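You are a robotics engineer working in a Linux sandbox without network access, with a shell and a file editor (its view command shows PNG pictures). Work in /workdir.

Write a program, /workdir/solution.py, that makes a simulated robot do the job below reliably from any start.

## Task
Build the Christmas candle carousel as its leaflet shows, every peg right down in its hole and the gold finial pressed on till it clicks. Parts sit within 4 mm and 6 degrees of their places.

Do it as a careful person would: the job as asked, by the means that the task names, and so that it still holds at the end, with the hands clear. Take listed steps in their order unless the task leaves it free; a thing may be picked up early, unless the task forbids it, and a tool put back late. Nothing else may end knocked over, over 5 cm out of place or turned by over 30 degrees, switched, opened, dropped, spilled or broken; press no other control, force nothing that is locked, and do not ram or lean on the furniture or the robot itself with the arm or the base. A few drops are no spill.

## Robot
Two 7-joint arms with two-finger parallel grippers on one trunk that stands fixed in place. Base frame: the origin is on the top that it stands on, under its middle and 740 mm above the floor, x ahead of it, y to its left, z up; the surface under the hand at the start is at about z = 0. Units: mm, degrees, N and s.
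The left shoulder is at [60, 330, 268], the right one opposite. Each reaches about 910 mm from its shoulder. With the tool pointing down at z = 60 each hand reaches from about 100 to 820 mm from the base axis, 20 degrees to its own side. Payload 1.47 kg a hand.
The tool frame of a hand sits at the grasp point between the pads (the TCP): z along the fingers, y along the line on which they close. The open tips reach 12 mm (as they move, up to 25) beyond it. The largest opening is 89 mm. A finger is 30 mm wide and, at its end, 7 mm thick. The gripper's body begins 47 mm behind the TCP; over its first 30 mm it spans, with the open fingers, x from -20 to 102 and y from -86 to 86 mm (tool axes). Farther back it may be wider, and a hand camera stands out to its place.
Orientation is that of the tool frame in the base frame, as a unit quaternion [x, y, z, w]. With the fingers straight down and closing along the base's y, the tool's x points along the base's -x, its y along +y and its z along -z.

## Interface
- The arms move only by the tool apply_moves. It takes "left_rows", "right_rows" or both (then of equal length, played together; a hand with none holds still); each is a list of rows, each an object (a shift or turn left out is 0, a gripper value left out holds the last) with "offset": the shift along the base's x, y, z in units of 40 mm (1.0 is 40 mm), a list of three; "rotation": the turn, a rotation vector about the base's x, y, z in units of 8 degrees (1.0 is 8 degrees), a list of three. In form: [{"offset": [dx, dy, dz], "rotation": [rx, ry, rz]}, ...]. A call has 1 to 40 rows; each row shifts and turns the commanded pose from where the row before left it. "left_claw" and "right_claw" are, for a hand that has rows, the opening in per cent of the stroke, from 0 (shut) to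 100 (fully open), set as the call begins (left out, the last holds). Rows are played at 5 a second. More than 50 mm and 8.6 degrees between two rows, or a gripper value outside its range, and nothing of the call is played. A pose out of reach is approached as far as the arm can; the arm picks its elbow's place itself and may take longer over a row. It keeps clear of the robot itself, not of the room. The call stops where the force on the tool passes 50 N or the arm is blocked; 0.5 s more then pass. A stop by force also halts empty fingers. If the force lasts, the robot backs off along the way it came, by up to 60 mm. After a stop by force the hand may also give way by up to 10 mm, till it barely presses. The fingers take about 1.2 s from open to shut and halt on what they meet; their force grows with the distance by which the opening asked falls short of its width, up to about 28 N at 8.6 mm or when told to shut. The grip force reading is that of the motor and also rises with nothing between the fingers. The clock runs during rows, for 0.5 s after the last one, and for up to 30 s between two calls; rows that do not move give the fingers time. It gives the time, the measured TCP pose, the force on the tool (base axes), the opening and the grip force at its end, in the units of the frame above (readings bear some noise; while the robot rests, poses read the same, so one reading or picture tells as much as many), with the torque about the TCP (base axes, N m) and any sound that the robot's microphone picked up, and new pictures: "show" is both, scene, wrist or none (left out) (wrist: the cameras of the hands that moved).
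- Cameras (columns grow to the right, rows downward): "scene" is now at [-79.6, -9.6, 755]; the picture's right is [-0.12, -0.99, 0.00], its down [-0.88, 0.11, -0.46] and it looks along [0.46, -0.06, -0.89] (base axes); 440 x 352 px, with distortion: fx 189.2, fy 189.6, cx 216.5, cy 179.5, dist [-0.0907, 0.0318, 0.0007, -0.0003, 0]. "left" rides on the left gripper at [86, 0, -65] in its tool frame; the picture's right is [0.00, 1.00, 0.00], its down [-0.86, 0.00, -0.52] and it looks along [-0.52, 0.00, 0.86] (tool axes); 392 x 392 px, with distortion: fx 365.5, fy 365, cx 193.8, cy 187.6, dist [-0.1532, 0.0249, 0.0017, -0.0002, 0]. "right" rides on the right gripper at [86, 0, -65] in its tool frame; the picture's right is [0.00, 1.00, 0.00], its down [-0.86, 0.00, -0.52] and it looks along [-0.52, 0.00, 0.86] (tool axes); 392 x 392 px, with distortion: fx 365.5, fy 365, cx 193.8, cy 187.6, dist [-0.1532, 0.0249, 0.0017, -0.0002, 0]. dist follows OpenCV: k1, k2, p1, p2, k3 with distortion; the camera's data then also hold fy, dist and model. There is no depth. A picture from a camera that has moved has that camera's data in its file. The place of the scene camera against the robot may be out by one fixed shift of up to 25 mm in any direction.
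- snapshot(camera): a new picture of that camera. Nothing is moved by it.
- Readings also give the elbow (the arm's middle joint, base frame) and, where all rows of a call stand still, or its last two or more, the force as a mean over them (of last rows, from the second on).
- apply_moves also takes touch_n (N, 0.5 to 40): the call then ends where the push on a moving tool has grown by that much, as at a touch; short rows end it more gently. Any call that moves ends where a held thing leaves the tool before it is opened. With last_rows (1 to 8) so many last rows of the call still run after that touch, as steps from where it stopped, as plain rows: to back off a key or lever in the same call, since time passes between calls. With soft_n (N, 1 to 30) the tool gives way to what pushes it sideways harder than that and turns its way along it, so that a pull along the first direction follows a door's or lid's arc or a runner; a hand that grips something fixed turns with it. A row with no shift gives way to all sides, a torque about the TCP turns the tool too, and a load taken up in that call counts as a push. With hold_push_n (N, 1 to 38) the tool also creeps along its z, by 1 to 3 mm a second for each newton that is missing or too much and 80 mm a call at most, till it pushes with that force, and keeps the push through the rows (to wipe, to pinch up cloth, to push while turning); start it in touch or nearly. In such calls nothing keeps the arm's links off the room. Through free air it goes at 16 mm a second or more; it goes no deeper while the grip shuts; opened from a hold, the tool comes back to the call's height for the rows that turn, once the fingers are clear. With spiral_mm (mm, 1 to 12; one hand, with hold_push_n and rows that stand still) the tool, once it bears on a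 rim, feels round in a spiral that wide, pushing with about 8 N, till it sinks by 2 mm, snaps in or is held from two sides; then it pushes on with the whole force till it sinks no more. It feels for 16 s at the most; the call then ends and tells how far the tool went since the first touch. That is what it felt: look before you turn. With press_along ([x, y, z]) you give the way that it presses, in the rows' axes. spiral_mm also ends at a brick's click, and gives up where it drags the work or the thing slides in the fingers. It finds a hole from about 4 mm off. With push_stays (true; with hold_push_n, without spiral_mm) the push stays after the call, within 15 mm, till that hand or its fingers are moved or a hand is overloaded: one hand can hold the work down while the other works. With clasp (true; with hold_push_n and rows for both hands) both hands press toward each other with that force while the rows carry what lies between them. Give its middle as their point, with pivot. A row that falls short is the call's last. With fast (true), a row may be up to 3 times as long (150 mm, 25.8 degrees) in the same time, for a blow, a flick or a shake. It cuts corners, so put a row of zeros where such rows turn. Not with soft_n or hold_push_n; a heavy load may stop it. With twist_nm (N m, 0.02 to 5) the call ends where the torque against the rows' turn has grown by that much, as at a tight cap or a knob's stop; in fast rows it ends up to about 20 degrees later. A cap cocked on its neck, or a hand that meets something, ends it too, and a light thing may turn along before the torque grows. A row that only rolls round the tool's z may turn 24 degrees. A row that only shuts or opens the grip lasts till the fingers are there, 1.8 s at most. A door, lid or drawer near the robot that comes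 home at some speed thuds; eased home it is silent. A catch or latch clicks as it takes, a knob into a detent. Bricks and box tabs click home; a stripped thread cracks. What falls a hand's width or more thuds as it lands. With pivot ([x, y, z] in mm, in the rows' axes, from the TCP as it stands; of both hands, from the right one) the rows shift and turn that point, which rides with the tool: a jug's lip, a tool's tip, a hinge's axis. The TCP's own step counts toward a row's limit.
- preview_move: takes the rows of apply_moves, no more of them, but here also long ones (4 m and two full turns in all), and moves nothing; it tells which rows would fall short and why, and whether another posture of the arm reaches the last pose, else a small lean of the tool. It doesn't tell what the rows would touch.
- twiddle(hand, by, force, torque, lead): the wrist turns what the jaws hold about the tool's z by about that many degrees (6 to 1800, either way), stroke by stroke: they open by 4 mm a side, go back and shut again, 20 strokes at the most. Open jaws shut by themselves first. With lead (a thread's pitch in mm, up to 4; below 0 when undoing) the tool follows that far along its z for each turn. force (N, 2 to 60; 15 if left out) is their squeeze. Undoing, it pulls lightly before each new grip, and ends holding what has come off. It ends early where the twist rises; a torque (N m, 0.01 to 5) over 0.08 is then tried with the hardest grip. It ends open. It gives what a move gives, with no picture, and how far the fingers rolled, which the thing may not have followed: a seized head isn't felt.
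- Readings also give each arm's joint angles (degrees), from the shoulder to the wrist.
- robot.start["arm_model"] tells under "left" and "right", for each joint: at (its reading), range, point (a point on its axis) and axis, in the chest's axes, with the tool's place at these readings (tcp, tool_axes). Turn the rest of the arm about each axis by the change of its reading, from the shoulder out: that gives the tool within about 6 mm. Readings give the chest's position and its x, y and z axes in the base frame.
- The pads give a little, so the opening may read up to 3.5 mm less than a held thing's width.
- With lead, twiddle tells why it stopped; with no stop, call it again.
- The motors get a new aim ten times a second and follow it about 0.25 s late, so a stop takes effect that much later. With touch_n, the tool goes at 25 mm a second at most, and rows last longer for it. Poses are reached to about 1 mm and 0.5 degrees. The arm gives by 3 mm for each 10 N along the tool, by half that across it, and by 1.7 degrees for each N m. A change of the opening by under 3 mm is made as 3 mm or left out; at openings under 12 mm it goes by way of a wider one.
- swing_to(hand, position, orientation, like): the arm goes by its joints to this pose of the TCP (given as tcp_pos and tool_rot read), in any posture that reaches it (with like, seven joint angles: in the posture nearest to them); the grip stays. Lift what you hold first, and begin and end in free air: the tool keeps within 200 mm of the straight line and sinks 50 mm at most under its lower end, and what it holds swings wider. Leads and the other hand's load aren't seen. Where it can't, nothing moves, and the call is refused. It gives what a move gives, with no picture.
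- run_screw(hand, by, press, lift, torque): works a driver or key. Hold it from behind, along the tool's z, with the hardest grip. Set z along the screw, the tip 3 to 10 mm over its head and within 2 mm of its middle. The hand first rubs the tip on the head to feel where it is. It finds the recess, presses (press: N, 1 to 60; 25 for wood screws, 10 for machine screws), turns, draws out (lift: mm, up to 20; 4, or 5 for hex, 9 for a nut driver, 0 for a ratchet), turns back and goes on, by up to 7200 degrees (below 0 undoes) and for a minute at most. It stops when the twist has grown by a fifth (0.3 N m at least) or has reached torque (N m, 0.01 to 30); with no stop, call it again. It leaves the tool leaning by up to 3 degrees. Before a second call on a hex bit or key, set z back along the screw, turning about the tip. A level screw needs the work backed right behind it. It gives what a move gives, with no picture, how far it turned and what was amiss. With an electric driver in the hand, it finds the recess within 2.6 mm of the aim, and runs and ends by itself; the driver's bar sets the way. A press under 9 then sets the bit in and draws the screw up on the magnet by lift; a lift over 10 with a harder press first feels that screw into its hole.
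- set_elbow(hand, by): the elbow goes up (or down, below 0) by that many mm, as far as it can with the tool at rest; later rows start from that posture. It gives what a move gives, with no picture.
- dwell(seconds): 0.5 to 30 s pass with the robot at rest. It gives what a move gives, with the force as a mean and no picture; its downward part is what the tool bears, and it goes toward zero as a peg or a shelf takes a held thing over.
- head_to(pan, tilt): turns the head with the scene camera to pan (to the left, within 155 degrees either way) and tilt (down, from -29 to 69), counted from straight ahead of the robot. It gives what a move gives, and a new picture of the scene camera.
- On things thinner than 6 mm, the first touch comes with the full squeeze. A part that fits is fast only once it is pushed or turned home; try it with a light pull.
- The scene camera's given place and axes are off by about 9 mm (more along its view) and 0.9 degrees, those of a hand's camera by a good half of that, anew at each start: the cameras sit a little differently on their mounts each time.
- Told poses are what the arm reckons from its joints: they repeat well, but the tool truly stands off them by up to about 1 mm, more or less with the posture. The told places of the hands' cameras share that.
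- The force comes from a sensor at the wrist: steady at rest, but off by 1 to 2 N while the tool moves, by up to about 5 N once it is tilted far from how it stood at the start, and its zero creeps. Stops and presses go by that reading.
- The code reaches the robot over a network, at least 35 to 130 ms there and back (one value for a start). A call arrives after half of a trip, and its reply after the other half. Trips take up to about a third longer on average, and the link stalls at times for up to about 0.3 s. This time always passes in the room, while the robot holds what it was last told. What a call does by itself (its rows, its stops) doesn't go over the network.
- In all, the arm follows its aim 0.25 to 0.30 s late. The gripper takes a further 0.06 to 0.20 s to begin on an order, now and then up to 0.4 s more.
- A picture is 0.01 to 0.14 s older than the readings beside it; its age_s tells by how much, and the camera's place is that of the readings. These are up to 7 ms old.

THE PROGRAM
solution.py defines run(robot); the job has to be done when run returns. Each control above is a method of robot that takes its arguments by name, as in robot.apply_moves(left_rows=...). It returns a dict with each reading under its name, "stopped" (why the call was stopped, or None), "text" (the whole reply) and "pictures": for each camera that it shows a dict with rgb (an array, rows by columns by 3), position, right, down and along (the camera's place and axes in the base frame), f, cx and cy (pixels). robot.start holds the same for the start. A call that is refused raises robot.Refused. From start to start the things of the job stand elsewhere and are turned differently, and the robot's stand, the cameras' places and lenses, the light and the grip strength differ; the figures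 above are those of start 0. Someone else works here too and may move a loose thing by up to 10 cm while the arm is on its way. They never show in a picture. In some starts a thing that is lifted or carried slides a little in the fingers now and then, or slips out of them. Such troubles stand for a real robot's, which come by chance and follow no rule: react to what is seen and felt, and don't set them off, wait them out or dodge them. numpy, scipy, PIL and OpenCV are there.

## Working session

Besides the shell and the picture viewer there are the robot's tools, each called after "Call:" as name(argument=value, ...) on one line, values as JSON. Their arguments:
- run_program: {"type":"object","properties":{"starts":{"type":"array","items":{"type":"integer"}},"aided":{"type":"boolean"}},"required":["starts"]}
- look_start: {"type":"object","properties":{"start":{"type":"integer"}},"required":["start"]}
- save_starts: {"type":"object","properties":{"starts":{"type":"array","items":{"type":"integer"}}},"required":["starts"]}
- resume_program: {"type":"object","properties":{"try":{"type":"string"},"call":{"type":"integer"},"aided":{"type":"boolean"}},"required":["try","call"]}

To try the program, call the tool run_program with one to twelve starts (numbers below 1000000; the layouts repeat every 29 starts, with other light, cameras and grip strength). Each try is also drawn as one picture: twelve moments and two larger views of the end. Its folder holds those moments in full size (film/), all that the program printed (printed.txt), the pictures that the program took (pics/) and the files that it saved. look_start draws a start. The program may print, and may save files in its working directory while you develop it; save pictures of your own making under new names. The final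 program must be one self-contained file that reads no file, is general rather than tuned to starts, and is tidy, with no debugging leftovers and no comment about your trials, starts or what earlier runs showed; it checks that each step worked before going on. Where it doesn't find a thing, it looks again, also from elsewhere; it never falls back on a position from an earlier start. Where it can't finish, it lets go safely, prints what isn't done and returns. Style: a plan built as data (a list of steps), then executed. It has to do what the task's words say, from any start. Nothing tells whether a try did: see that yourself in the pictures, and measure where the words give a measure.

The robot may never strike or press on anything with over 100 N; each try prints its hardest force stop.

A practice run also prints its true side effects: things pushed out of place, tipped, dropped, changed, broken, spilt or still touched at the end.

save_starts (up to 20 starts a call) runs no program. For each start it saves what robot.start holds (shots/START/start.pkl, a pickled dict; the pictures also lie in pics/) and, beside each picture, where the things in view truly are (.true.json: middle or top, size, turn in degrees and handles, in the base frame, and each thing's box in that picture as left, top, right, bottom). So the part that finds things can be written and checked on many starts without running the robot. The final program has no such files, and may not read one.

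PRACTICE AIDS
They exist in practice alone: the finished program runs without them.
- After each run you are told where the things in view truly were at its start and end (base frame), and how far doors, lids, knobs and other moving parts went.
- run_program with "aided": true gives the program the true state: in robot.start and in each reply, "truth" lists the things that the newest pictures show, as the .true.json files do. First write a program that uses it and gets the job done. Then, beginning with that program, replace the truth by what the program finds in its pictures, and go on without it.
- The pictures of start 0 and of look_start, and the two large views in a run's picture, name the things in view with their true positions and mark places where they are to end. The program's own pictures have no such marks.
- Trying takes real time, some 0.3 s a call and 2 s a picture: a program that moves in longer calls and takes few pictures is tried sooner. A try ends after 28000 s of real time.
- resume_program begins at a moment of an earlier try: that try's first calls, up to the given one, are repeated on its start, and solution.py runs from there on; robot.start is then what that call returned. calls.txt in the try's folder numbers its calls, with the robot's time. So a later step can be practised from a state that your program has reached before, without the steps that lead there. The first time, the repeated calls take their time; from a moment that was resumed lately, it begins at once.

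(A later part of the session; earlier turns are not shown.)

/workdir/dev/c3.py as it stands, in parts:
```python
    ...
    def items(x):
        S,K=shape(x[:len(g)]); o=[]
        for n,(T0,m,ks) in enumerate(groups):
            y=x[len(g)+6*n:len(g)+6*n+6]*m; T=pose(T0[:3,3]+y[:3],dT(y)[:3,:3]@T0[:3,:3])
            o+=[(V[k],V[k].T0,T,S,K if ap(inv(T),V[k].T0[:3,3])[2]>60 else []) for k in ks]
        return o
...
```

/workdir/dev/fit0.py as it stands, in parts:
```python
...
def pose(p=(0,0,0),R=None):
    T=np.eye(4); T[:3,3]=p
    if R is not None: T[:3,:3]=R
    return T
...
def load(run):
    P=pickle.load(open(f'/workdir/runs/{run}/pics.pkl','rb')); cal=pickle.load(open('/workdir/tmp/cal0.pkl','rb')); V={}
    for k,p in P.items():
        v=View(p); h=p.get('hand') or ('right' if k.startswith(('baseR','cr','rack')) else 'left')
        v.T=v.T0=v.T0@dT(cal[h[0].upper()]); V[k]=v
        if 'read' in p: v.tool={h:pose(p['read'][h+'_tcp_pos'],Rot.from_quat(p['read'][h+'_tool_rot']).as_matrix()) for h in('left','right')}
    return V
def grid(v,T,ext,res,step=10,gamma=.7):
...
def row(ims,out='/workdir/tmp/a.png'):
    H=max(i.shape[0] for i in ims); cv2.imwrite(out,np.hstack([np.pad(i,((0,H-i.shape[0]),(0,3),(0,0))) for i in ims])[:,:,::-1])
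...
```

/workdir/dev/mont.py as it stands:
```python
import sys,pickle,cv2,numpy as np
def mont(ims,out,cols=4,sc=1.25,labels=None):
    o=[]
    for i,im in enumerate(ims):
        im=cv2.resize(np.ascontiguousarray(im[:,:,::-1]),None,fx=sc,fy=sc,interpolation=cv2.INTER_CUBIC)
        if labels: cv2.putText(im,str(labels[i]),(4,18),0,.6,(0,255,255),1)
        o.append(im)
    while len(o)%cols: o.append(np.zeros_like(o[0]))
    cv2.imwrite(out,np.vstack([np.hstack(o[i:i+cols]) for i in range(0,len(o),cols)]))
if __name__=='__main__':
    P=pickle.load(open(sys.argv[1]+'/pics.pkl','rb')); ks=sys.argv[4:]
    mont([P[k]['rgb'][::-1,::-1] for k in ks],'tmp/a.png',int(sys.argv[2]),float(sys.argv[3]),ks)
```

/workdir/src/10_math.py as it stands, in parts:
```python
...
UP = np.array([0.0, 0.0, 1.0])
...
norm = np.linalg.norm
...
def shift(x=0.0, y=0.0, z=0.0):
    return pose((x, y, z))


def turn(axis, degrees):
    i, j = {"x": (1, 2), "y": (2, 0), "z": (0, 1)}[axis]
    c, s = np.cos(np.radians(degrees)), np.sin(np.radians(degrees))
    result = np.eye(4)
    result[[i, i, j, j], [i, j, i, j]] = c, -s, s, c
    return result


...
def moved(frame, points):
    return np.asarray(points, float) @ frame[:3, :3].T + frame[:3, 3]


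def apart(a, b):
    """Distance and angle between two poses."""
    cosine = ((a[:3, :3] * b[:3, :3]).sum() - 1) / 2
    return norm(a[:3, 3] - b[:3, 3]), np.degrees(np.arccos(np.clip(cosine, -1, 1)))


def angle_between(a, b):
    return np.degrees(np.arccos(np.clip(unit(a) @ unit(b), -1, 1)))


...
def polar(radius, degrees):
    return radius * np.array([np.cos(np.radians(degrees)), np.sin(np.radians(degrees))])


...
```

Call:
run_program(starts=[0,6,9,15], aided=true)

```text
start 0: the program ran to its end; ended at 86 s after 55 calls; force stops 0; side effects: none; picture: runs/008_start0/film.png
truly, at the start (base frame, mm): carousel base middle [311.0, -123.0, 21.0], turned -91.0 degrees; round turntable middle [184.0, 81.0, 17.0], turned -72.0 degrees; toadstool middle [146.0, -92.0, 25.0], turned -112.0 degrees; fir tree middle [177.0, -278.0, 32.0], turned -31.0 degrees; fir tree middle [577.0, -220.0, 32.0], turned 21.0 degrees; turned pillar middle [252.0, -271.0, 79.0], turned -89.0 degrees; turned pillar middle [322.0, -269.0, 79.0], turned -89.0 degrees; turned pillar middle [392.0, -267.0, 79.0], turned -89.0 degrees; candle middle [383.0, -320.0, 46.0], turned -89.0 degrees; candle middle [433.0, -319.0, 46.0], turned -89.0 degrees; candle middle [483.0, -317.0, 46.0], turned -89.0 degrees; three-cornered crown middle [519.0, -474.0, 13.0], turned 149.0 degrees; long spindle middle [462.0, -266.0, 95.0], turned -89.0 degrees; fan hub middle [255.0, 213.0, 12.0], turned 169.0 degrees; fan vane middle [314.0, 371.0, 8.0], turned -107.0 degrees; fan vane middle [419.0, 239.0, 28.0], turned 0.0 degrees
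truly, at the end (base frame, mm): carousel base middle [311.0, -123.0, 21.0], turned -91.0 degrees; round turntable middle [184.0, 81.0, 17.0], turned -72.0 degrees; toadstool middle [146.0, -92.0, 25.0], turned -112.0 degrees; fir tree middle [177.0, -278.0, 32.0], turned -31.0 degrees; fir tree middle [577.0, -220.0, 32.0], turned 21.0 degrees; turned pillar middle [252.0, -271.0, 79.0], turned -89.0 degrees; turned pillar middle [322.0, -269.0, 79.0], turned -89.0 degrees; turned pillar middle [392.0, -267.0, 79.0], turned -89.0 degrees; candle middle [383.0, -320.0, 46.0], turned -89.0 degrees; candle middle [433.0, -319.0, 46.0], turned -89.0 degrees; candle middle [483.0, -317.0, 46.0], turned -89.0 degrees; three-cornered crown middle [519.0, -474.0, 13.0], turned 149.0 degrees; long spindle middle [462.0, -266.0, 95.0], turned -89.0 degrees; fan hub middle [255.0, 213.0, 12.0], turned 169.0 degrees; fan vane middle [419.0, 239.0, 28.0], turned 0.0 degrees; fan vane middle [419.0, 185.0, 28.0], turned 0.0 degrees

start 6: the program ran to its end; ended at 47 s after 39 calls; force stops 0; side effects: none; picture: runs/008_start6/film.png
truly, at the start (base frame, mm): carousel base middle [316.0, -138.0, 21.0], turned -87.0 degrees; round turntable middle [275.0, 50.0, 17.0], turned -86.0 degrees; toadstool middle [154.0, -39.0, 25.0], turned 107.0 degrees; fir tree middle [157.0, -282.0, 32.0], turned -25.0 degrees; fir tree middle [560.0, -257.0, 32.0], turned -114.0 degrees; turned pillar middle [247.0, -288.0, 79.0], turned -90.0 degrees; turned pillar middle [317.0, -288.0, 79.0], turned -90.0 degrees; turned pillar middle [387.0, -289.0, 79.0], turned -90.0 degrees; candle middle [377.0, -341.0, 46.0], turned -90.0 degrees; candle middle [427.0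, -341.0, 46.0], turned -90.0 degrees; candle middle [477.0, -341.0, 46.0], turned -90.0 degrees; three-cornered crown middle [356.0, -526.0, 13.0], turned 58.0 degrees; long spindle middle [457.0, -289.0, 95.0], turned -90.0 degrees; fan hub middle [267.0, 222.0, 12.0], turned 55.0 degrees; fan vane middle [384.0, 372.0, 13.0], turned -66.0 degrees; fan vane middle [417.0, 251.0, 28.0], turned 0.0 degrees
truly, at the end (base frame, mm): carousel base middle [316.0, -138.0, 21.0], turned -87.0 degrees; round turntable middle [275.0, 50.0, 17.0], turned -86.0 degrees; toadstool middle [154.0, -39.0, 25.0], turned 107.0 degrees; fir tree middle [157.0, -282.0, 32.0], turned -25.0 degrees; fir tree middle [560.0, -257.0, 32.0], turned -114.0 degrees; turned pillar middle [247.0, -288.0, 79.0], turned -90.0 degrees; turned pillar middle [317.0, -288.0, 79.0], turned -90.0 degrees; turned pillar middle [387.0, -289.0, 79.0], turned -90.0 degrees; candle middle [377.0, -341.0, 46.0], turned -90.0 degrees; candle middle [427.0, -341.0, 46.0], turned -90.0 degrees; candle middle [477.0, -341.0, 46.0], turned -90.0 degrees; three-cornered crown middle [356.0, -526.0, 13.0], turned 58.0 degrees; long spindle middle [457.0, -289.0, 95.0], turned -90.0 degrees; fan hub middle [267.0, 222.0, 12.0], turned 55.0 degrees; fan vane middle [384.0, 372.0, 13.0], turned -66.0 degrees; fan vane middle [417.0, 251.0, 28.0], turned 0.0 degrees

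start 9: the program ran to its end; ended at 49 s after 39 calls; force stops 0; side effects: none; picture: runs/008_start9/film.png
truly, at the start (base frame, mm): carousel base middle [361.0, 158.0, 21.0], turned -91.0 degrees; round turntable middle [247.0, 346.0, 17.0], turned 73.0 degrees; toadstool middle [529.0, -113.0, 25.0], turned -67.0 degrees; fir tree middle [190.0, 160.0, 32.0], turned 90.0 degrees; fir tree middle [553.0, 8.0, 32.0], turned 84.0 degrees; turned pillar middle [212.0, -20.0, 79.0], turned -88.0 degrees; turned pillar middle [282.0, -18.0, 79.0], turned -88.0 degrees; turned pillar middle [352.0, -16.0, 79.0], turned -88.0 degrees; candle middle [344.0, -68.0, 46.0], turned -88.0 degrees; candle middle [394.0, -67.0, 46.0], turned -88.0 degrees; candle middle [444.0, -65.0, 46.0], turned -88.0 degrees; three-cornered crown middle [235.0, -232.0, 13.0], turned -100.0 degrees; long spindle middle [422.0, -14.0, 95.0], turned -88.0 degrees; fan hub middle [285.0, 582.0, 12.0], turned 157.0 degrees; fan vane middle [403.0, 694.0, 8.0], turned 13.0 degrees; fan vane middle [426.0, 574.0, 28.0], turned -178.0 degrees
truly, at the end (base frame, mm): carousel base middle [361.0, 158.0, 21.0], turned -91.0 degrees; round turntable middle [247.0, 346.0, 17.0], turned 73.0 degrees; toadstool middle [529.0, -113.0, 25.0], turned -67.0 degrees; fir tree middle [190.0, 160.0, 32.0], turned 90.0 degrees; fir tree middle [553.0, 8.0, 32.0], turned 84.0 degrees; turned pillar middle [212.0, -20.0, 79.0], turned -88.0 degrees; turned pillar middle [282.0, -18.0, 79.0], turned -88.0 degrees; turned pillar middle [352.0, -16.0, 79.0], turned -88.0 degrees; candle middle [344.0, -68.0, 46.0], turned -88.0 degrees; candle middle [394.0, -67.0, 46.0],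 turned -88.0 degrees; candle middle [444.0, -65.0, 46.0], turned -88.0 degrees; three-cornered crown middle [235.0, -232.0, 13.0], turned -100.0 degrees; long spindle middle [422.0, -14.0, 95.0], turned -88.0 degrees; fan hub middle [285.0, 582.0, 12.0], turned 157.0 degrees; fan vane middle [403.0, 694.0, 8.0], turned 13.0 degrees; fan vane middle [426.0, 574.0, 28.0], turned -178.0 degrees

start 15: the program ran to its end; ended at 46 s after 37 calls; force stops 0; side effects: none; picture: runs/008_start15/film.png
truly, at the start (base frame, mm): carousel base middle [351.0, -178.0, 21.0], turned -92.0 degrees; round turntable middle [275.0, 49.0, 17.0], turned -91.0 degrees; toadstool middle [157.0, -200.0, 25.0], turned 105.0 degrees; fir tree middle [150.0, -297.0, 32.0], turned 147.0 degrees; fir tree middle [267.0, -456.0, 12.0], turned 109.0 degrees; turned pillar middle [257.0, -358.0, 79.0], turned -88.0 degrees; turned pillar middle [327.0, -356.0, 79.0], turned -88.0 degrees; turned pillar middle [397.0, -353.0, 79.0], turned -88.0 degrees; candle middle [438.0, -404.0, 46.0], turned -88.0 degrees; candle middle [488.0, -402.0, 46.0], turned -88.0 degrees; three-cornered crown middle [278.0, -583.0, 13.0], turned 12.0 degrees; long spindle middle [467.0, -351.0, 95.0], turned -88.0 degrees; fan hub middle [155.0, -29.0, 12.0], turned 92.0 degrees; fan vane middle [408.0, 241.0, 28.0], turned 1.0 degrees; fan vane middle [195.0, 224.0, 8.0], turned 163.0 degrees; fan vane middle [280.0, 346.0, 8.0], turned 179.0 degrees
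truly, at the end (base frame, mm): carousel base middle [351.0, -178.0, 21.0], turned -92.0 degrees; round turntable middle [275.0, 49.0, 17.0], turned -91.0 degrees; toadstool middle [157.0, -200.0, 25.0], turned 105.0 degrees; fir tree middle [150.0, -297.0, 32.0], turned 147.0 degrees; fir tree middle [267.0, -456.0, 12.0], turned 109.0 degrees; turned pillar middle [257.0, -358.0, 79.0], turned -88.0 degrees; turned pillar middle [327.0, -356.0, 79.0], turned -88.0 degrees; turned pillar middle [397.0, -353.0, 79.0], turned -88.0 degrees; candle middle [388.0, -406.0, 46.0], turned -88.0 degrees; candle middle [438.0, -404.0, 46.0], turned -88.0 degrees; candle middle [488.0, -402.0, 46.0], turned -88.0 degrees; three-cornered crown middle [278.0, -583.0, 13.0], turned 12.0 degrees; long spindle middle [467.0, -351.0, 95.0], turned -88.0 degrees; fan hub middle [155.0, -29.0, 12.0], turned 92.0 degrees; fan vane middle [408.0, 241.0, 28.0], turned 1.0 degrees; fan vane middle [195.0, 224.0, 8.0], turned 163.0 degrees
no ik [ 285.7 -291.   315.9]
```

```bash
cd /workdir; ls runs; cat > dev/c6.py <<'EOF'
from fit0 import *
import glob
V=load(glob.glob('runs/008*start0')[0][5:])
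XZ=lambda y:pose([60,y,268],np.array([[1,0,0],[0,0,-1],[0,1,0.]]))
row([grid(V[f'arm{h}{n}'],XZ(y),(-200,200,-280,760),.9,50,1) for h,y in(('left',330),('right',-330)) for n in 'ab'])
EOF
python3 dev/c6.py
```

```text
002_start0
003_start0
004_start0
005_start0
006_start0
007_start0
008_start0
008_start15
008_start6
008_start9Traceback (most recent call last):
  File "/workdir/dev/c6.py", line 3, in <module>
    V=load(glob.glob('runs/008*start0')[0][5:])
  File "/workdir/dev/fit0.py", line 98, in load
    v.T=v.T0=v.T0@dT(cal[h[0].upper()]); V[k]=v
                     ~~~^^^^^^^^^^^^^^
KeyError: 'S'
```

```bash
cd /workdir; sed -i 's/dT(cal\[h\[0\].upper()\])/dT(cal.get(h[0].upper(),np.zeros(6)))/' dev/fit0.py; python3 dev/c6.py; cp tmp/a.png tmp/b.png; python3 - <<'EOF'
import sys; sys.path.insert(0,'dev')
from mont import *
ims=[];ls=[]
for s in (6,9,15):
    P=pickle.load(open(f'runs/008_start{s}/pics.pkl','rb'))
    for k in ('Ls0','Ls1','Ls3','Rs1','Rc1'): ims.append(P[k]['rgb'][::-1,::-1]); ls.append(f'{s} {k}')
mont(ims,'tmp/a.png',5,1,ls)
EOF
```

```text
(no output)
```

View /workdir/tmp/b.png

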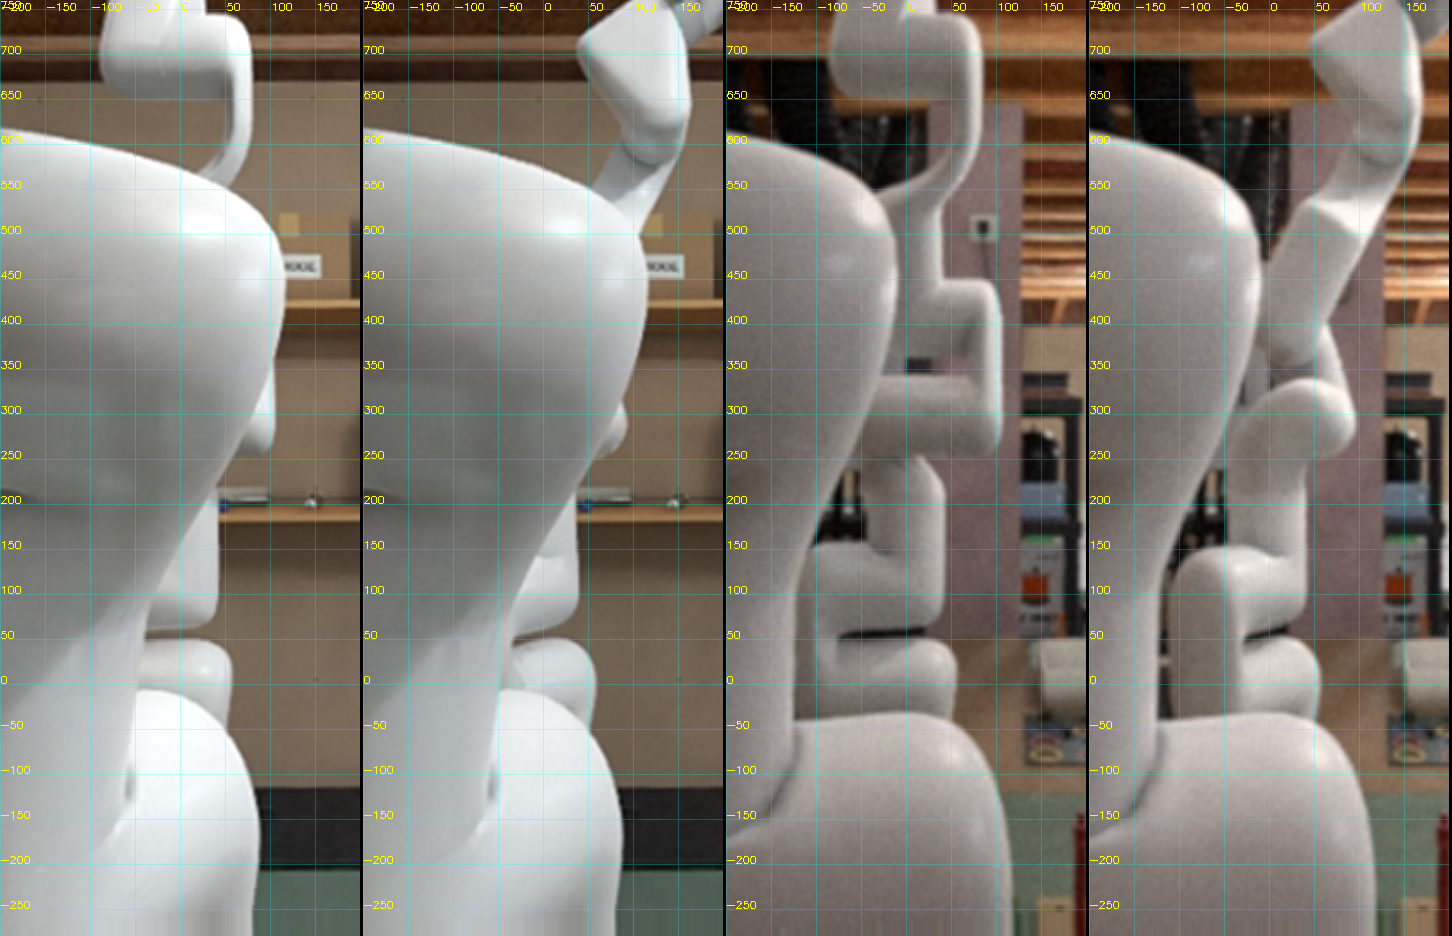

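View /workdir/tmp/a.png

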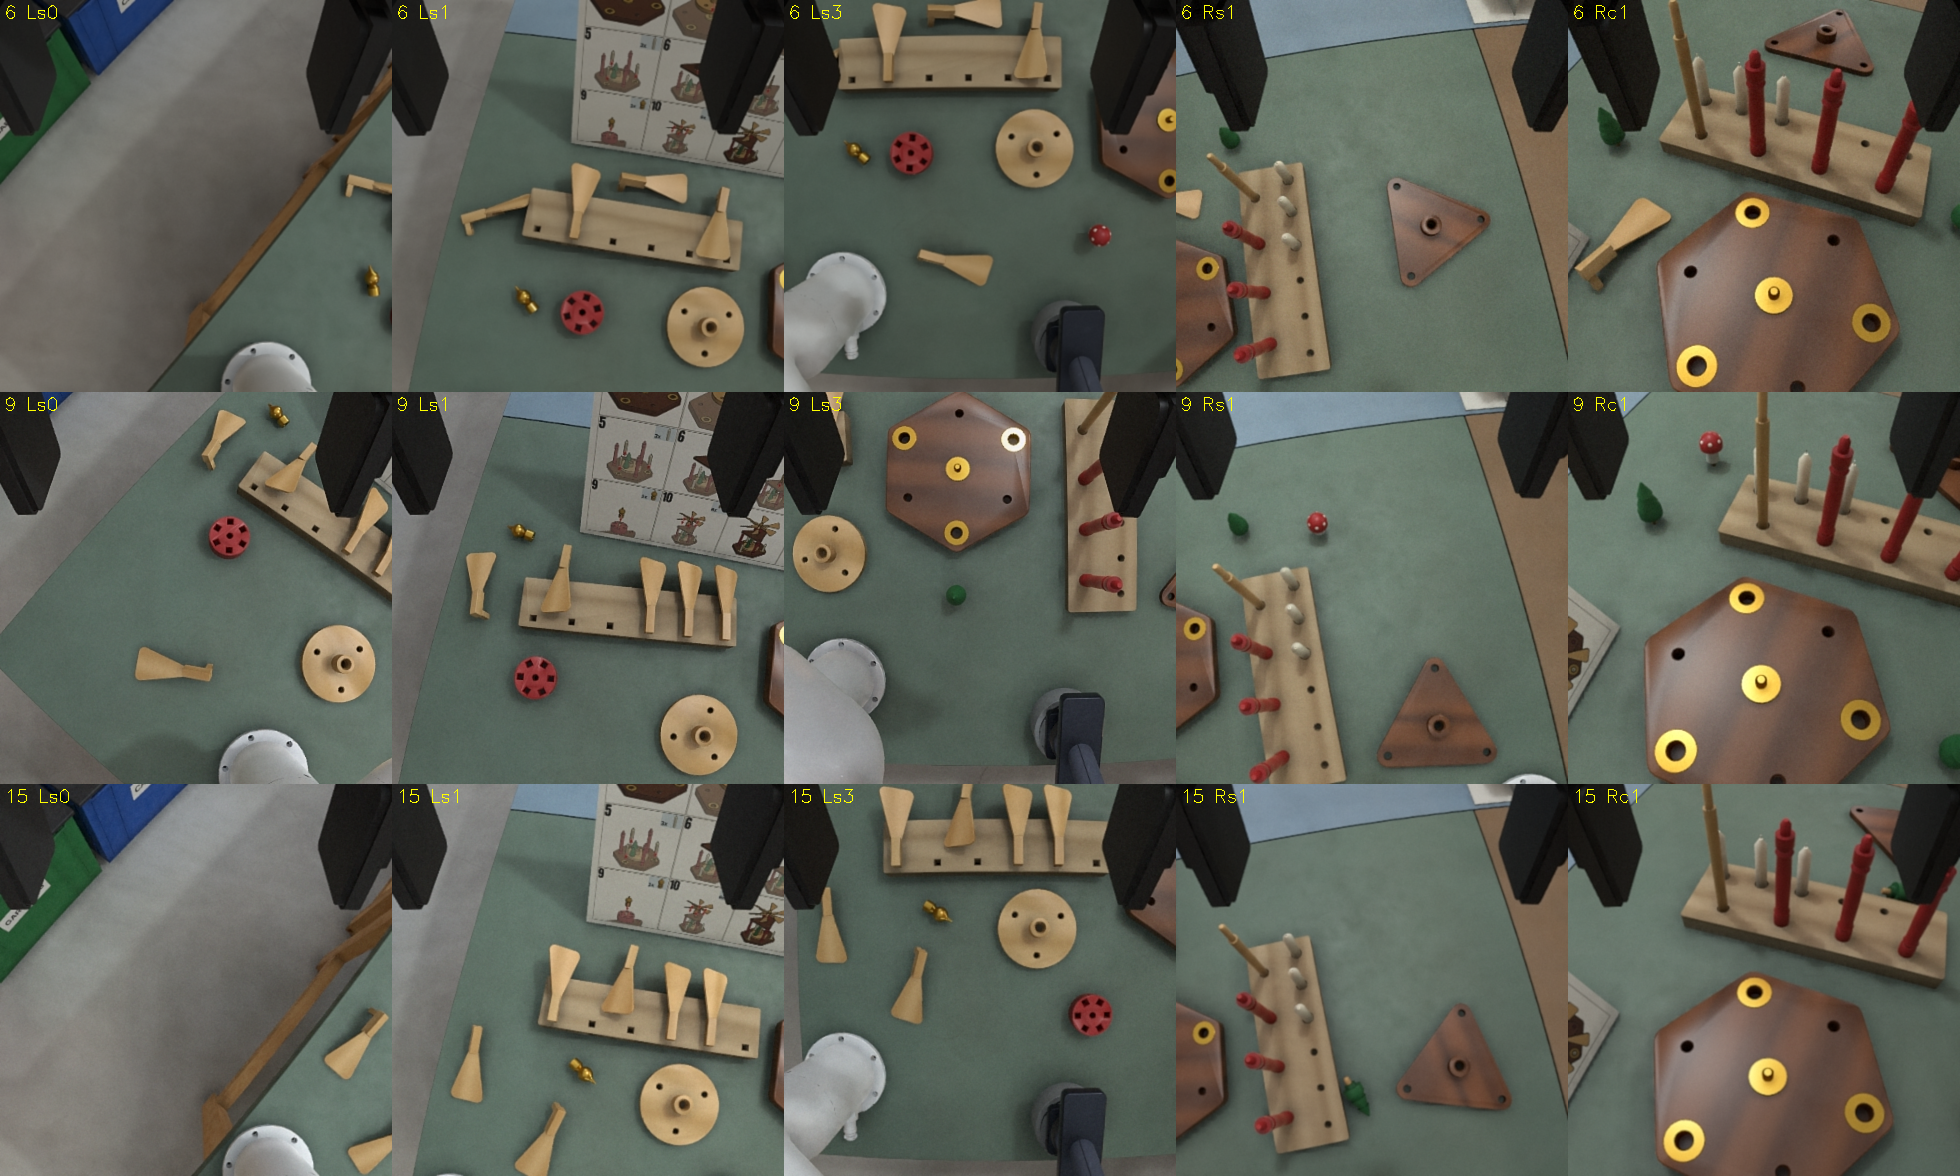

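```bash
cd /workdir
cat > src/20_shapes.py <<'EOF'


# ---------------------------------------------------------------- shapes

def circle(radius, centre=(0, 0), corners=24):
    angles = np.arange(corners) * 2 * np.pi / corners
    return centre + radius * np.c_[np.cos(angles), np.sin(angles)]


def oblong(x0, x1, y0, y1):
    return np.array([(x0, y0), (x1, y0), (x1, y1), (x0, y1)], float)


def rounded(centres, radius):
    points = np.vstack([circle(radius, centre) for centre in centres])
    return points[ConvexHull(points).vertices]


def prism(flat, *levels):
    return np.vstack([np.c_[flat, np.full(len(flat), float(z))] for z in levels])


def box(x0, x1, y0, y1, z0, z1):
    return prism(oblong(x0, x1, y0, y1), z0, z1)


def lathe(*profile, corners=24):
    """A convex body of revolution from (height, radius) pairs."""
    return np.vstack([prism(circle(radius, corners=corners), z) for z, radius in profile])


class Solid:
    """A convex piece of a thing."""

    def __init__(self, colour, points):
        hull = ConvexHull(points)
        self.colour = colour
        self.points = points[hull.vertices]
        self.triangles = points[hull.simplices]
        self.planes = np.unique(hull.equations.round(4), axis=0)
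        self.bounds = np.array([points.min(0), points.max(0)])
        self.centre = self.bounds.mean(0)
        self.radius = norm(points - self.centre, axis=1).max()

    def surface(self, step):
        """Points all over the surface, about a step apart."""
        found = [self.points]
        for a, b, c in self.triangles:
            u, v = (np.linspace(0, 1, int(2 * norm(end - a) / step) + 2) for end in (b, c))
            u, v = (grid.reshape(-1, 1) for grid in np.meshgrid(u, v))
            found.append(a + u * (b - a) + np.minimum(v, 1 - u) * (c - a))
        found = np.vstack(found)
        found = found[np.argsort(-norm((found - self.centre) / np.ptp(self.bounds, axis=0), axis=1))]
        return found[np.unique(np.round(found / step), axis=0, return_index=True)[1]]

    def depth_of(self, points):
        """How far the points lie outside; below zero inside."""
        return (points @ self.planes[:, :3].T + self.planes[:, 3]).max(1)

    def crossed(self, eye, points):
        """Which of the sight lines from the eye to the points pass through the piece."""
        start = self.planes[:, :3] @ eye + self.planes[:, 3] + 0.25
        rate = (points - eye) @ self.planes[:, :3].T + 1e-9
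        at = -start / rate
        return np.where(rate < 0, at, 0).max(1) < np.where(rate > 0, at, 1).min(1)


@dataclass(eq=False)
class Mark:
    """A flat closed line on a face of this colour: the rim of a hole, or else of the face."""
    colour: str
    flat: np.ndarray
    level: float
    hole: bool = True
    facing: int = 1


class Shape:
    """A kind of thing, upright with its foot at the origin. It repeats every period degrees (0: round)."""

    def __init__(self, name, period, solids, marks=(), step=4.0):
        self.name, self.period, self.solids, self.marks = name, period, solids, marks
        self.colour = solids[0].colour
        self.points = np.vstack([solid.points for solid in solids])
        self.cloud = np.vstack([solid.surface(step) for solid in solids])
        self.centre = (self.points.min(0) + self.points.max(0)) / 2
        self.radius = norm(self.points - self.centre, axis=1).max()

    def standing(self, attitude):
        """The attitude, raised till the shape just touches the plane z = 0."""
        return shift(z=-moved(attitude, self.points)[:, 2].min()) @ attitude

    def resting(self, attitude, weight=None):
        """The pose on the plane z = 0 on the face that lies under the weight in this attitude."""
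        planes = ConvexHull(self.points).equations
        weight = self.centre if weight is None else np.array(weight)
        down = planes[np.argmax(planes[:, :3] @ attitude[2, :3] / (planes[:, :3] @ weight + planes[:, 3])), :3]
        settle = Rotation.align_vectors([-UP], [attitude[:3, :3] @ down])[0]
        return self.standing(pose(axes=settle.as_matrix()) @ attitude)


@dataclass(eq=False)
class Thing:
    shape: Shape
    pose: np.ndarray
    home: object = None
    views: list = field(default_factory=list)

    @property
    def centre(self):
        return moved(self.pose, self.shape.centre)

    @property
    def cloud(self):
        return moved(self.pose, self.shape.cloud)


PILLAR_HOLES = [polar(78, 90 + 120 * k) for k in range(3)]
CANDLE_CUPS = [polar(86, 30 + 120 * k) for k in range(3)]
FIGURE_HOLES = [polar(37, 30 + 120 * k) for k in range(3)]
VANE_HOLES = [turn("z", 60 * k) @ shift(21, 0, 24) for k in range(6)]
RACK_HOLES = [(-23, 54 * k - 135) for k in range(6)]

BASE = Shape(
    "base", 120,
    [Solid("walnut", prism(rounded([polar(99.5, 30 + 60 * k) for k in range(6)], 12.3), 0, 26)),
     Solid("gold", lathe((26, 16), (30, 16))), Solid("gold", lathe((30, 4.5), (38.5, 4.5), (41, 2.5)))],
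    [Mark("walnut", circle(5.7, hole), 26) for hole in PILLAR_HOLES]
    + [Mark("gold", circle(7.8, cup), 26.6) for cup in CANDLE_CUPS]
    + [Mark("gold", circle(16.5, cup, 36), 26.5, hole=False) for cup in CANDLE_CUPS], step=6)
TURNTABLE = Shape(
    "turntable", 120,
    [Solid("wood", lathe((0, 55), (12, 55), corners=48)), Solid("wood", lathe((12, 13), (34, 13)))],
    [Mark("wood", circle(4.4, hole), 12) for hole in FIGURE_HOLES] + [Mark("wood", circle(8.1), 34)]
    + [Mark("wood", circle(4.4, hole), 0, facing=-1) for hole in FIGURE_HOLES])
TREE = Shape(
    "fir tree", 0,
    [Solid("green", lathe((15.5, 14), (26, 14), (33.5, 9))), Solid("green", lathe((33.5, 11), (46, 6.3))),
     Solid("green", lathe((46, 8), (64, 0.6))), Solid("green", lathe((10, 7.5), (15.5, 7.5))),
     Solid("wood", lathe((0, 2.7), (2, 4), (10, 4)))])
TOADSTOOL = Shape(
    "toadstool", 0,
    [Solid("red", lathe((31, 15), (37, 15), (42, 13), (46, 9.8), (48.8, 5.3), (50, 1))),
     Solid("white", lathe((10, 8), (20, 8), (31, 6))), Solid("wood", lathe((0, 2.7), (2, 4), (10, 4)))])
PILLAR = Shape(
    "pillar", 0,
    [Solid("red", lathe((30, 7.2), (111, 7.2))),
     Solid("red", lathe((12, 8.5), (26.5, 8.5), (30, 6.5))), Solid("red", lathe((30, 6.5), (33, 8.3), (38, 7.2))),
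     Solid("red", lathe((111, 6.5), (114.5, 8.5), (129, 8.5))), Solid("red", lathe((103, 7.2), (108, 8.3), (111, 6.5))),
     Solid("red", lathe((0, 2.3), (4.5, 4.5), (12, 4.5))), Solid("red", lathe((129, 4.5), (138, 4.5), (143, 1.8)))])
CANDLE = Shape("candle", 0, [Solid("white", lathe((0, 5), (3, 7), (73, 7), (80, 1.2)))])
CROWN = Shape(
    "crown", 120,
    [Solid("walnut", prism(rounded(PILLAR_HOLES, 15), 0, 10)), Solid("walnut", lathe((10, 14), (26, 14)))],
    [Mark("walnut", circle(5.8, hole), 10) for hole in PILLAR_HOLES] + [Mark("walnut", circle(8.5), 26)]
    + [Mark("walnut", circle(6.5, hole), 0, facing=-1) for hole in PILLAR_HOLES], step=5)
SPINDLE = Shape(
    "spindle", 0,
    [Solid("wood", lathe((0, 3), (4, 6), (145, 6))), Solid("wood", lathe((145, 4), (175.5, 4), (178, 2.3)))])
HUB = Shape(
    "hub", 60, [Solid("red", lathe((0, 29), (24, 29), corners=36))],
    [Mark("red", moved(hole, prism(oblong(-4.6, 4.6, -4.6, 4.6), 0))[:, :2], 24) for hole in VANE_HOLES]
    + [Mark("red", circle(4.8), 24), Mark("red", circle(5.5), 0, facing=-1)])
FINIAL = Shape(
    "finial", 0,
    [Solid("gold", lathe((16, 4.5), (19, 7.7), (22.5, 9.6), (25.5, 10), (29, 9.3), (32.5, 6.8), (36.5, 3))),
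     Solid("gold", lathe((0, 8), (12.5, 8), (16, 4.5))), Solid("gold", lathe((36.5, 3), (46, 0.6)))], step=3)
BLADE = np.vstack([[(32, 7), (32, -7)], rounded([(92, -15.3), (92, 15.3)], 8)])
VANE = Shape(
    "vane", 360,
    [Solid("wood", moved(shift(z=8.5) @ turn("x", 28), prism(BLADE, -1.5, 1.5))),
     Solid("wood", box(-6, 32, -6, 6, 0, 13)), Solid("wood", box(-4, 4, -4, 4, -17, 0))], step=3)
STAND = Shape(
    "stand", 360, [Solid("pine", prism(rounded(oblong(-141, 141, -41, 41), 4), 0, 20))],
    [Mark("pine", circle(4.6, (x, -26)), 20) for x in (-125, -75, -25)], step=6)
RACK = Shape(
    "vane rack", 360, [Solid("pine", prism(rounded(oblong(-32, 32, -151, 151), 4), 0, 26))],
    [Mark("pine", oblong(-4.6, 4.6, -4.6, 4.6) + hole, 26) for hole in RACK_HOLES], step=6)
LEAFLET = Shape(
    "leaflet", 360,
    [Solid("white", np.array([(x, y, z) for x, z in ((0, 0), (100, 290), (195, 0)) for y in (-215.0, 215.0)]))], step=12)

STAND_HOLES = {PILLAR: [shift(x, 26, 7.5) for x in (-105, -35, 35)], SPINDLE: [shift(105, 26, 6)],
               CANDLE: [shift(x, -26, 6) for x in (25, 75, 125)]}


# ---------------------------------------------------------------- the gripper, in its tool frame

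STROKE = 89.0
DOWN = turn("y", 180)
CAMERA = shift(86.5, 0, -64.5) @ turn("y", -31.1) @ turn("z", 90)


def fingertip(opening):
    """How far the tips reach beyond the TCP; the fingers ride on swinging links."""
    return np.sqrt(55 ** 2 - (opening / 2 - 10) ** 2) - 30


def finger_boxes(opening):
    """Pad and backing of both fingers, each as its lowest and highest corner."""
    half, tip = opening / 2, fingertip(opening)
    one = np.array([[(-16, half, tip - 40), (16, half + 6.5, tip)],
                    [(-10, half + 6.5, tip - 54), (10, half + 14, tip - 8)]])
    return np.vstack([one, np.sort(one * (1, -1, 1), axis=1)])


def gripper_boxes(narrow, wide):
    """The room that the gripper takes while its opening goes from narrow to wide."""
    ends = np.array([finger_boxes(narrow), finger_boxes(wide)])
    half, tip = wide / 2, fingertip(narrow)
    links = np.array([[(-15, narrow / 2 + 3, -80), (15, half + 22, tip - 40)],
                      [(-12, half + 22, -80), (12, half + 34, tip - 50)],
                      [(-8, half + 34, -90), (8, 56 + 0.36 * wide, tip - 58)]])
    body = np.array([[(-29, -53, -85), (29, 53, -47)], [(-38, -52, -155), (38, 52, -85)],
                     [(77, -16, -99), (110, 16, -64)], [(38, -8, -126), (84, 8, -86)]])
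    return np.vstack([np.stack([ends[:, :, 0].min(0), ends[:, :, 1].max(0)], axis=1),
                      links, np.sort(links * (1, -1, 1), axis=1), body])


@lru_cache(maxsize=None)
def fingers(opening):
    return Shape("fingers", 360, [Solid("black", box(*corners.T.ravel())) for corners in finger_boxes(opening)], step=20)


def box_distance(boxes, points):
    """Distance of each point from each box, as boxes by points; below zero inside."""
    beyond = np.abs(points - boxes.mean(1)[:, None]) - (boxes[:, 1] - boxes[:, 0])[:, None] / 2
    outside = np.maximum(beyond, 0)
    return np.sqrt(np.einsum("bpi,bpi->bp", outside, outside)) + np.minimum(beyond.max(2), 0)
EOF
cat > dev/common.py <<'EOF'
import pickle,time,glob,sys,json,os
sys.path.insert(0,'/workdir/dev')
from mont import mont
for _f in sorted(glob.glob('/workdir/src/*.py')): exec(compile(open(_f).read(),_f,'exec'))
np.set_printoptions(precision=2,suppress=True,linewidth=170)
EOF
cat > dev/s1.py <<'EOF'
from common import *
from lib0 import Cam
for r in (-30,-85,85,150):
    T=VANE.resting(turn('x',r),(42,0,7)); print(r,Rotation.from_matrix(T[:3,:3]).as_euler('ZYX',degrees=True),angle_between(T[:3,2],UP),moved(T,VANE.centre),np.ptp(VANE.points,axis=0))
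for S,w in((TREE,28),(TOADSTOOL,33),(FINIAL,19),(PILLAR,70),(CANDLE,40),(SPINDLE,80)):
    T=S.resting(turn('y',90),(0,0,w)); print(S.name,angle_between(T[:3,2],UP),moved(T,S.centre),len(S.cloud))
print(len(BASE.cloud),len(LEAFLET.cloud),len(STAND.cloud),len(VANE.cloud))
for s in (0,6,9,15):
    P=pickle.load(open(f'runs/008_start{s}/pics.pkl','rb'))
    o=[]
    for k,p in P.items():
        if k[:3]=='arm' or k[1:] in('c0','c2','s2'): continue
        f=cv2.GaussianBlur(p['rgb'].astype(np.float32),(0,0),1.5).reshape(-1,3); f=f[f[:,1]>45]; a=np.log(f[:,0]/f[:,1]); b=np.log(f[:,2]/f[:,1])
        m=(a+b<-.15)&(a>-.5)&(a<-.02)&(b>-.4)&(b<.05); o.append(f"{k} {np.median(f[m,1]):.0f} {np.median(a[m]):.2f} {np.median(b[m]):.2f}")
    print(s,' | '.join(o))
EOF
time python3 dev/s1.py
```

```text
-30 [  0.24  13.41 -28.  ] 30.810676393749546 [46.1   1.07  8.07] [106.    42.55  37.76]
-85 [ -0.17  -7.44 -82.42] 82.47992194631314 [46.58  1.73 13.01] [106.    42.55  37.76]
85 [-0.39 -8.91 90.  ] 90.0 [46.42 -2.2  14.13] [106.    42.55  37.76]
150 [  0.08   4.45 152.  ] 151.67709997099192 [46.73 -0.82 11.43] [106.    42.55  37.76]
fir tree 106.5642390250369 [30.67  0.59 11.59] 405
toadstool 90.0 [25.    0.   14.87] 323
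finial 85.55360590347061 [22.93  0.12  9.69] 370
pillar 90.0 [71.5   0.    8.43] 741
candle 90.0 [40.   -0.    6.94] 314
spindle 90.0 [89.   -0.    5.95] 448
2462 3080 1922 930
0 scene 111 -0.25 -0.06 | Ls0 106 -0.10 -0.13 | Ls1 91 -0.10 -0.14 | Ls3 95 -0.09 -0.14 | Lc1 95 -0.09 -0.15 | Lc3 88 -0.09 -0.16 | Rs0 110 -0.14 -0.11 | Rs1 117 -0.14 -0.11 | Rs3 97 -0.14 -0.12 | Rc1 125 -0.13 -0.11 | Rc3 102 -0.14 -0.11
6 scene 102 -0.12 -0.14 | Ls0 100 -0.15 -0.10 | Ls1 93 -0.15 -0.11 | Ls3 85 -0.15 -0.12 | Lc1 86 -0.14 -0.13 | Lc3 87 -0.14 -0.13 | Rs0 116 -0.13 -0.13 | Rs1 113 -0.13 -0.13 | Rs3 101 -0.13 -0.14 | Rc1 108 -0.13 -0.13 | Rc3 105 -0.12 -0.13
9 scene 106 -0.14 -0.11 | Ls0 104 -0.15 -0.09 | Ls1 98 -0.15 -0.09 | Ls3 95 -0.14 -0.10 | Lc1 107 -0.14 -0.10 | Lc3 110 -0.14 -0.10 | Rs0 113 -0.13 -0.11 | Rs1 119 -0.14 -0.11 | Rs3 101 -0.14 -0.12 | Rc1 115 -0.14 -0.12 | Rc3 95 -0.14 -0.12
15 scene 97 -0.11 -0.12 | Ls0 118 -0.15 -0.09 | Ls1 112 -0.15 -0.10 | Ls3 93 -0.15 -0.11 | Lc1 96 -0.14 -0.12 | Rs0 93 -0.13 -0.11 | Rs1 109 -0.13 -0.10 | Rs3 90 -0.13 -0.11 | Rc1 108 -0.13 -0.10 | Rc3 97 -0.13 -0.10
real	0m2.517s
user	0m2.422s
sys	0m0.163s
```

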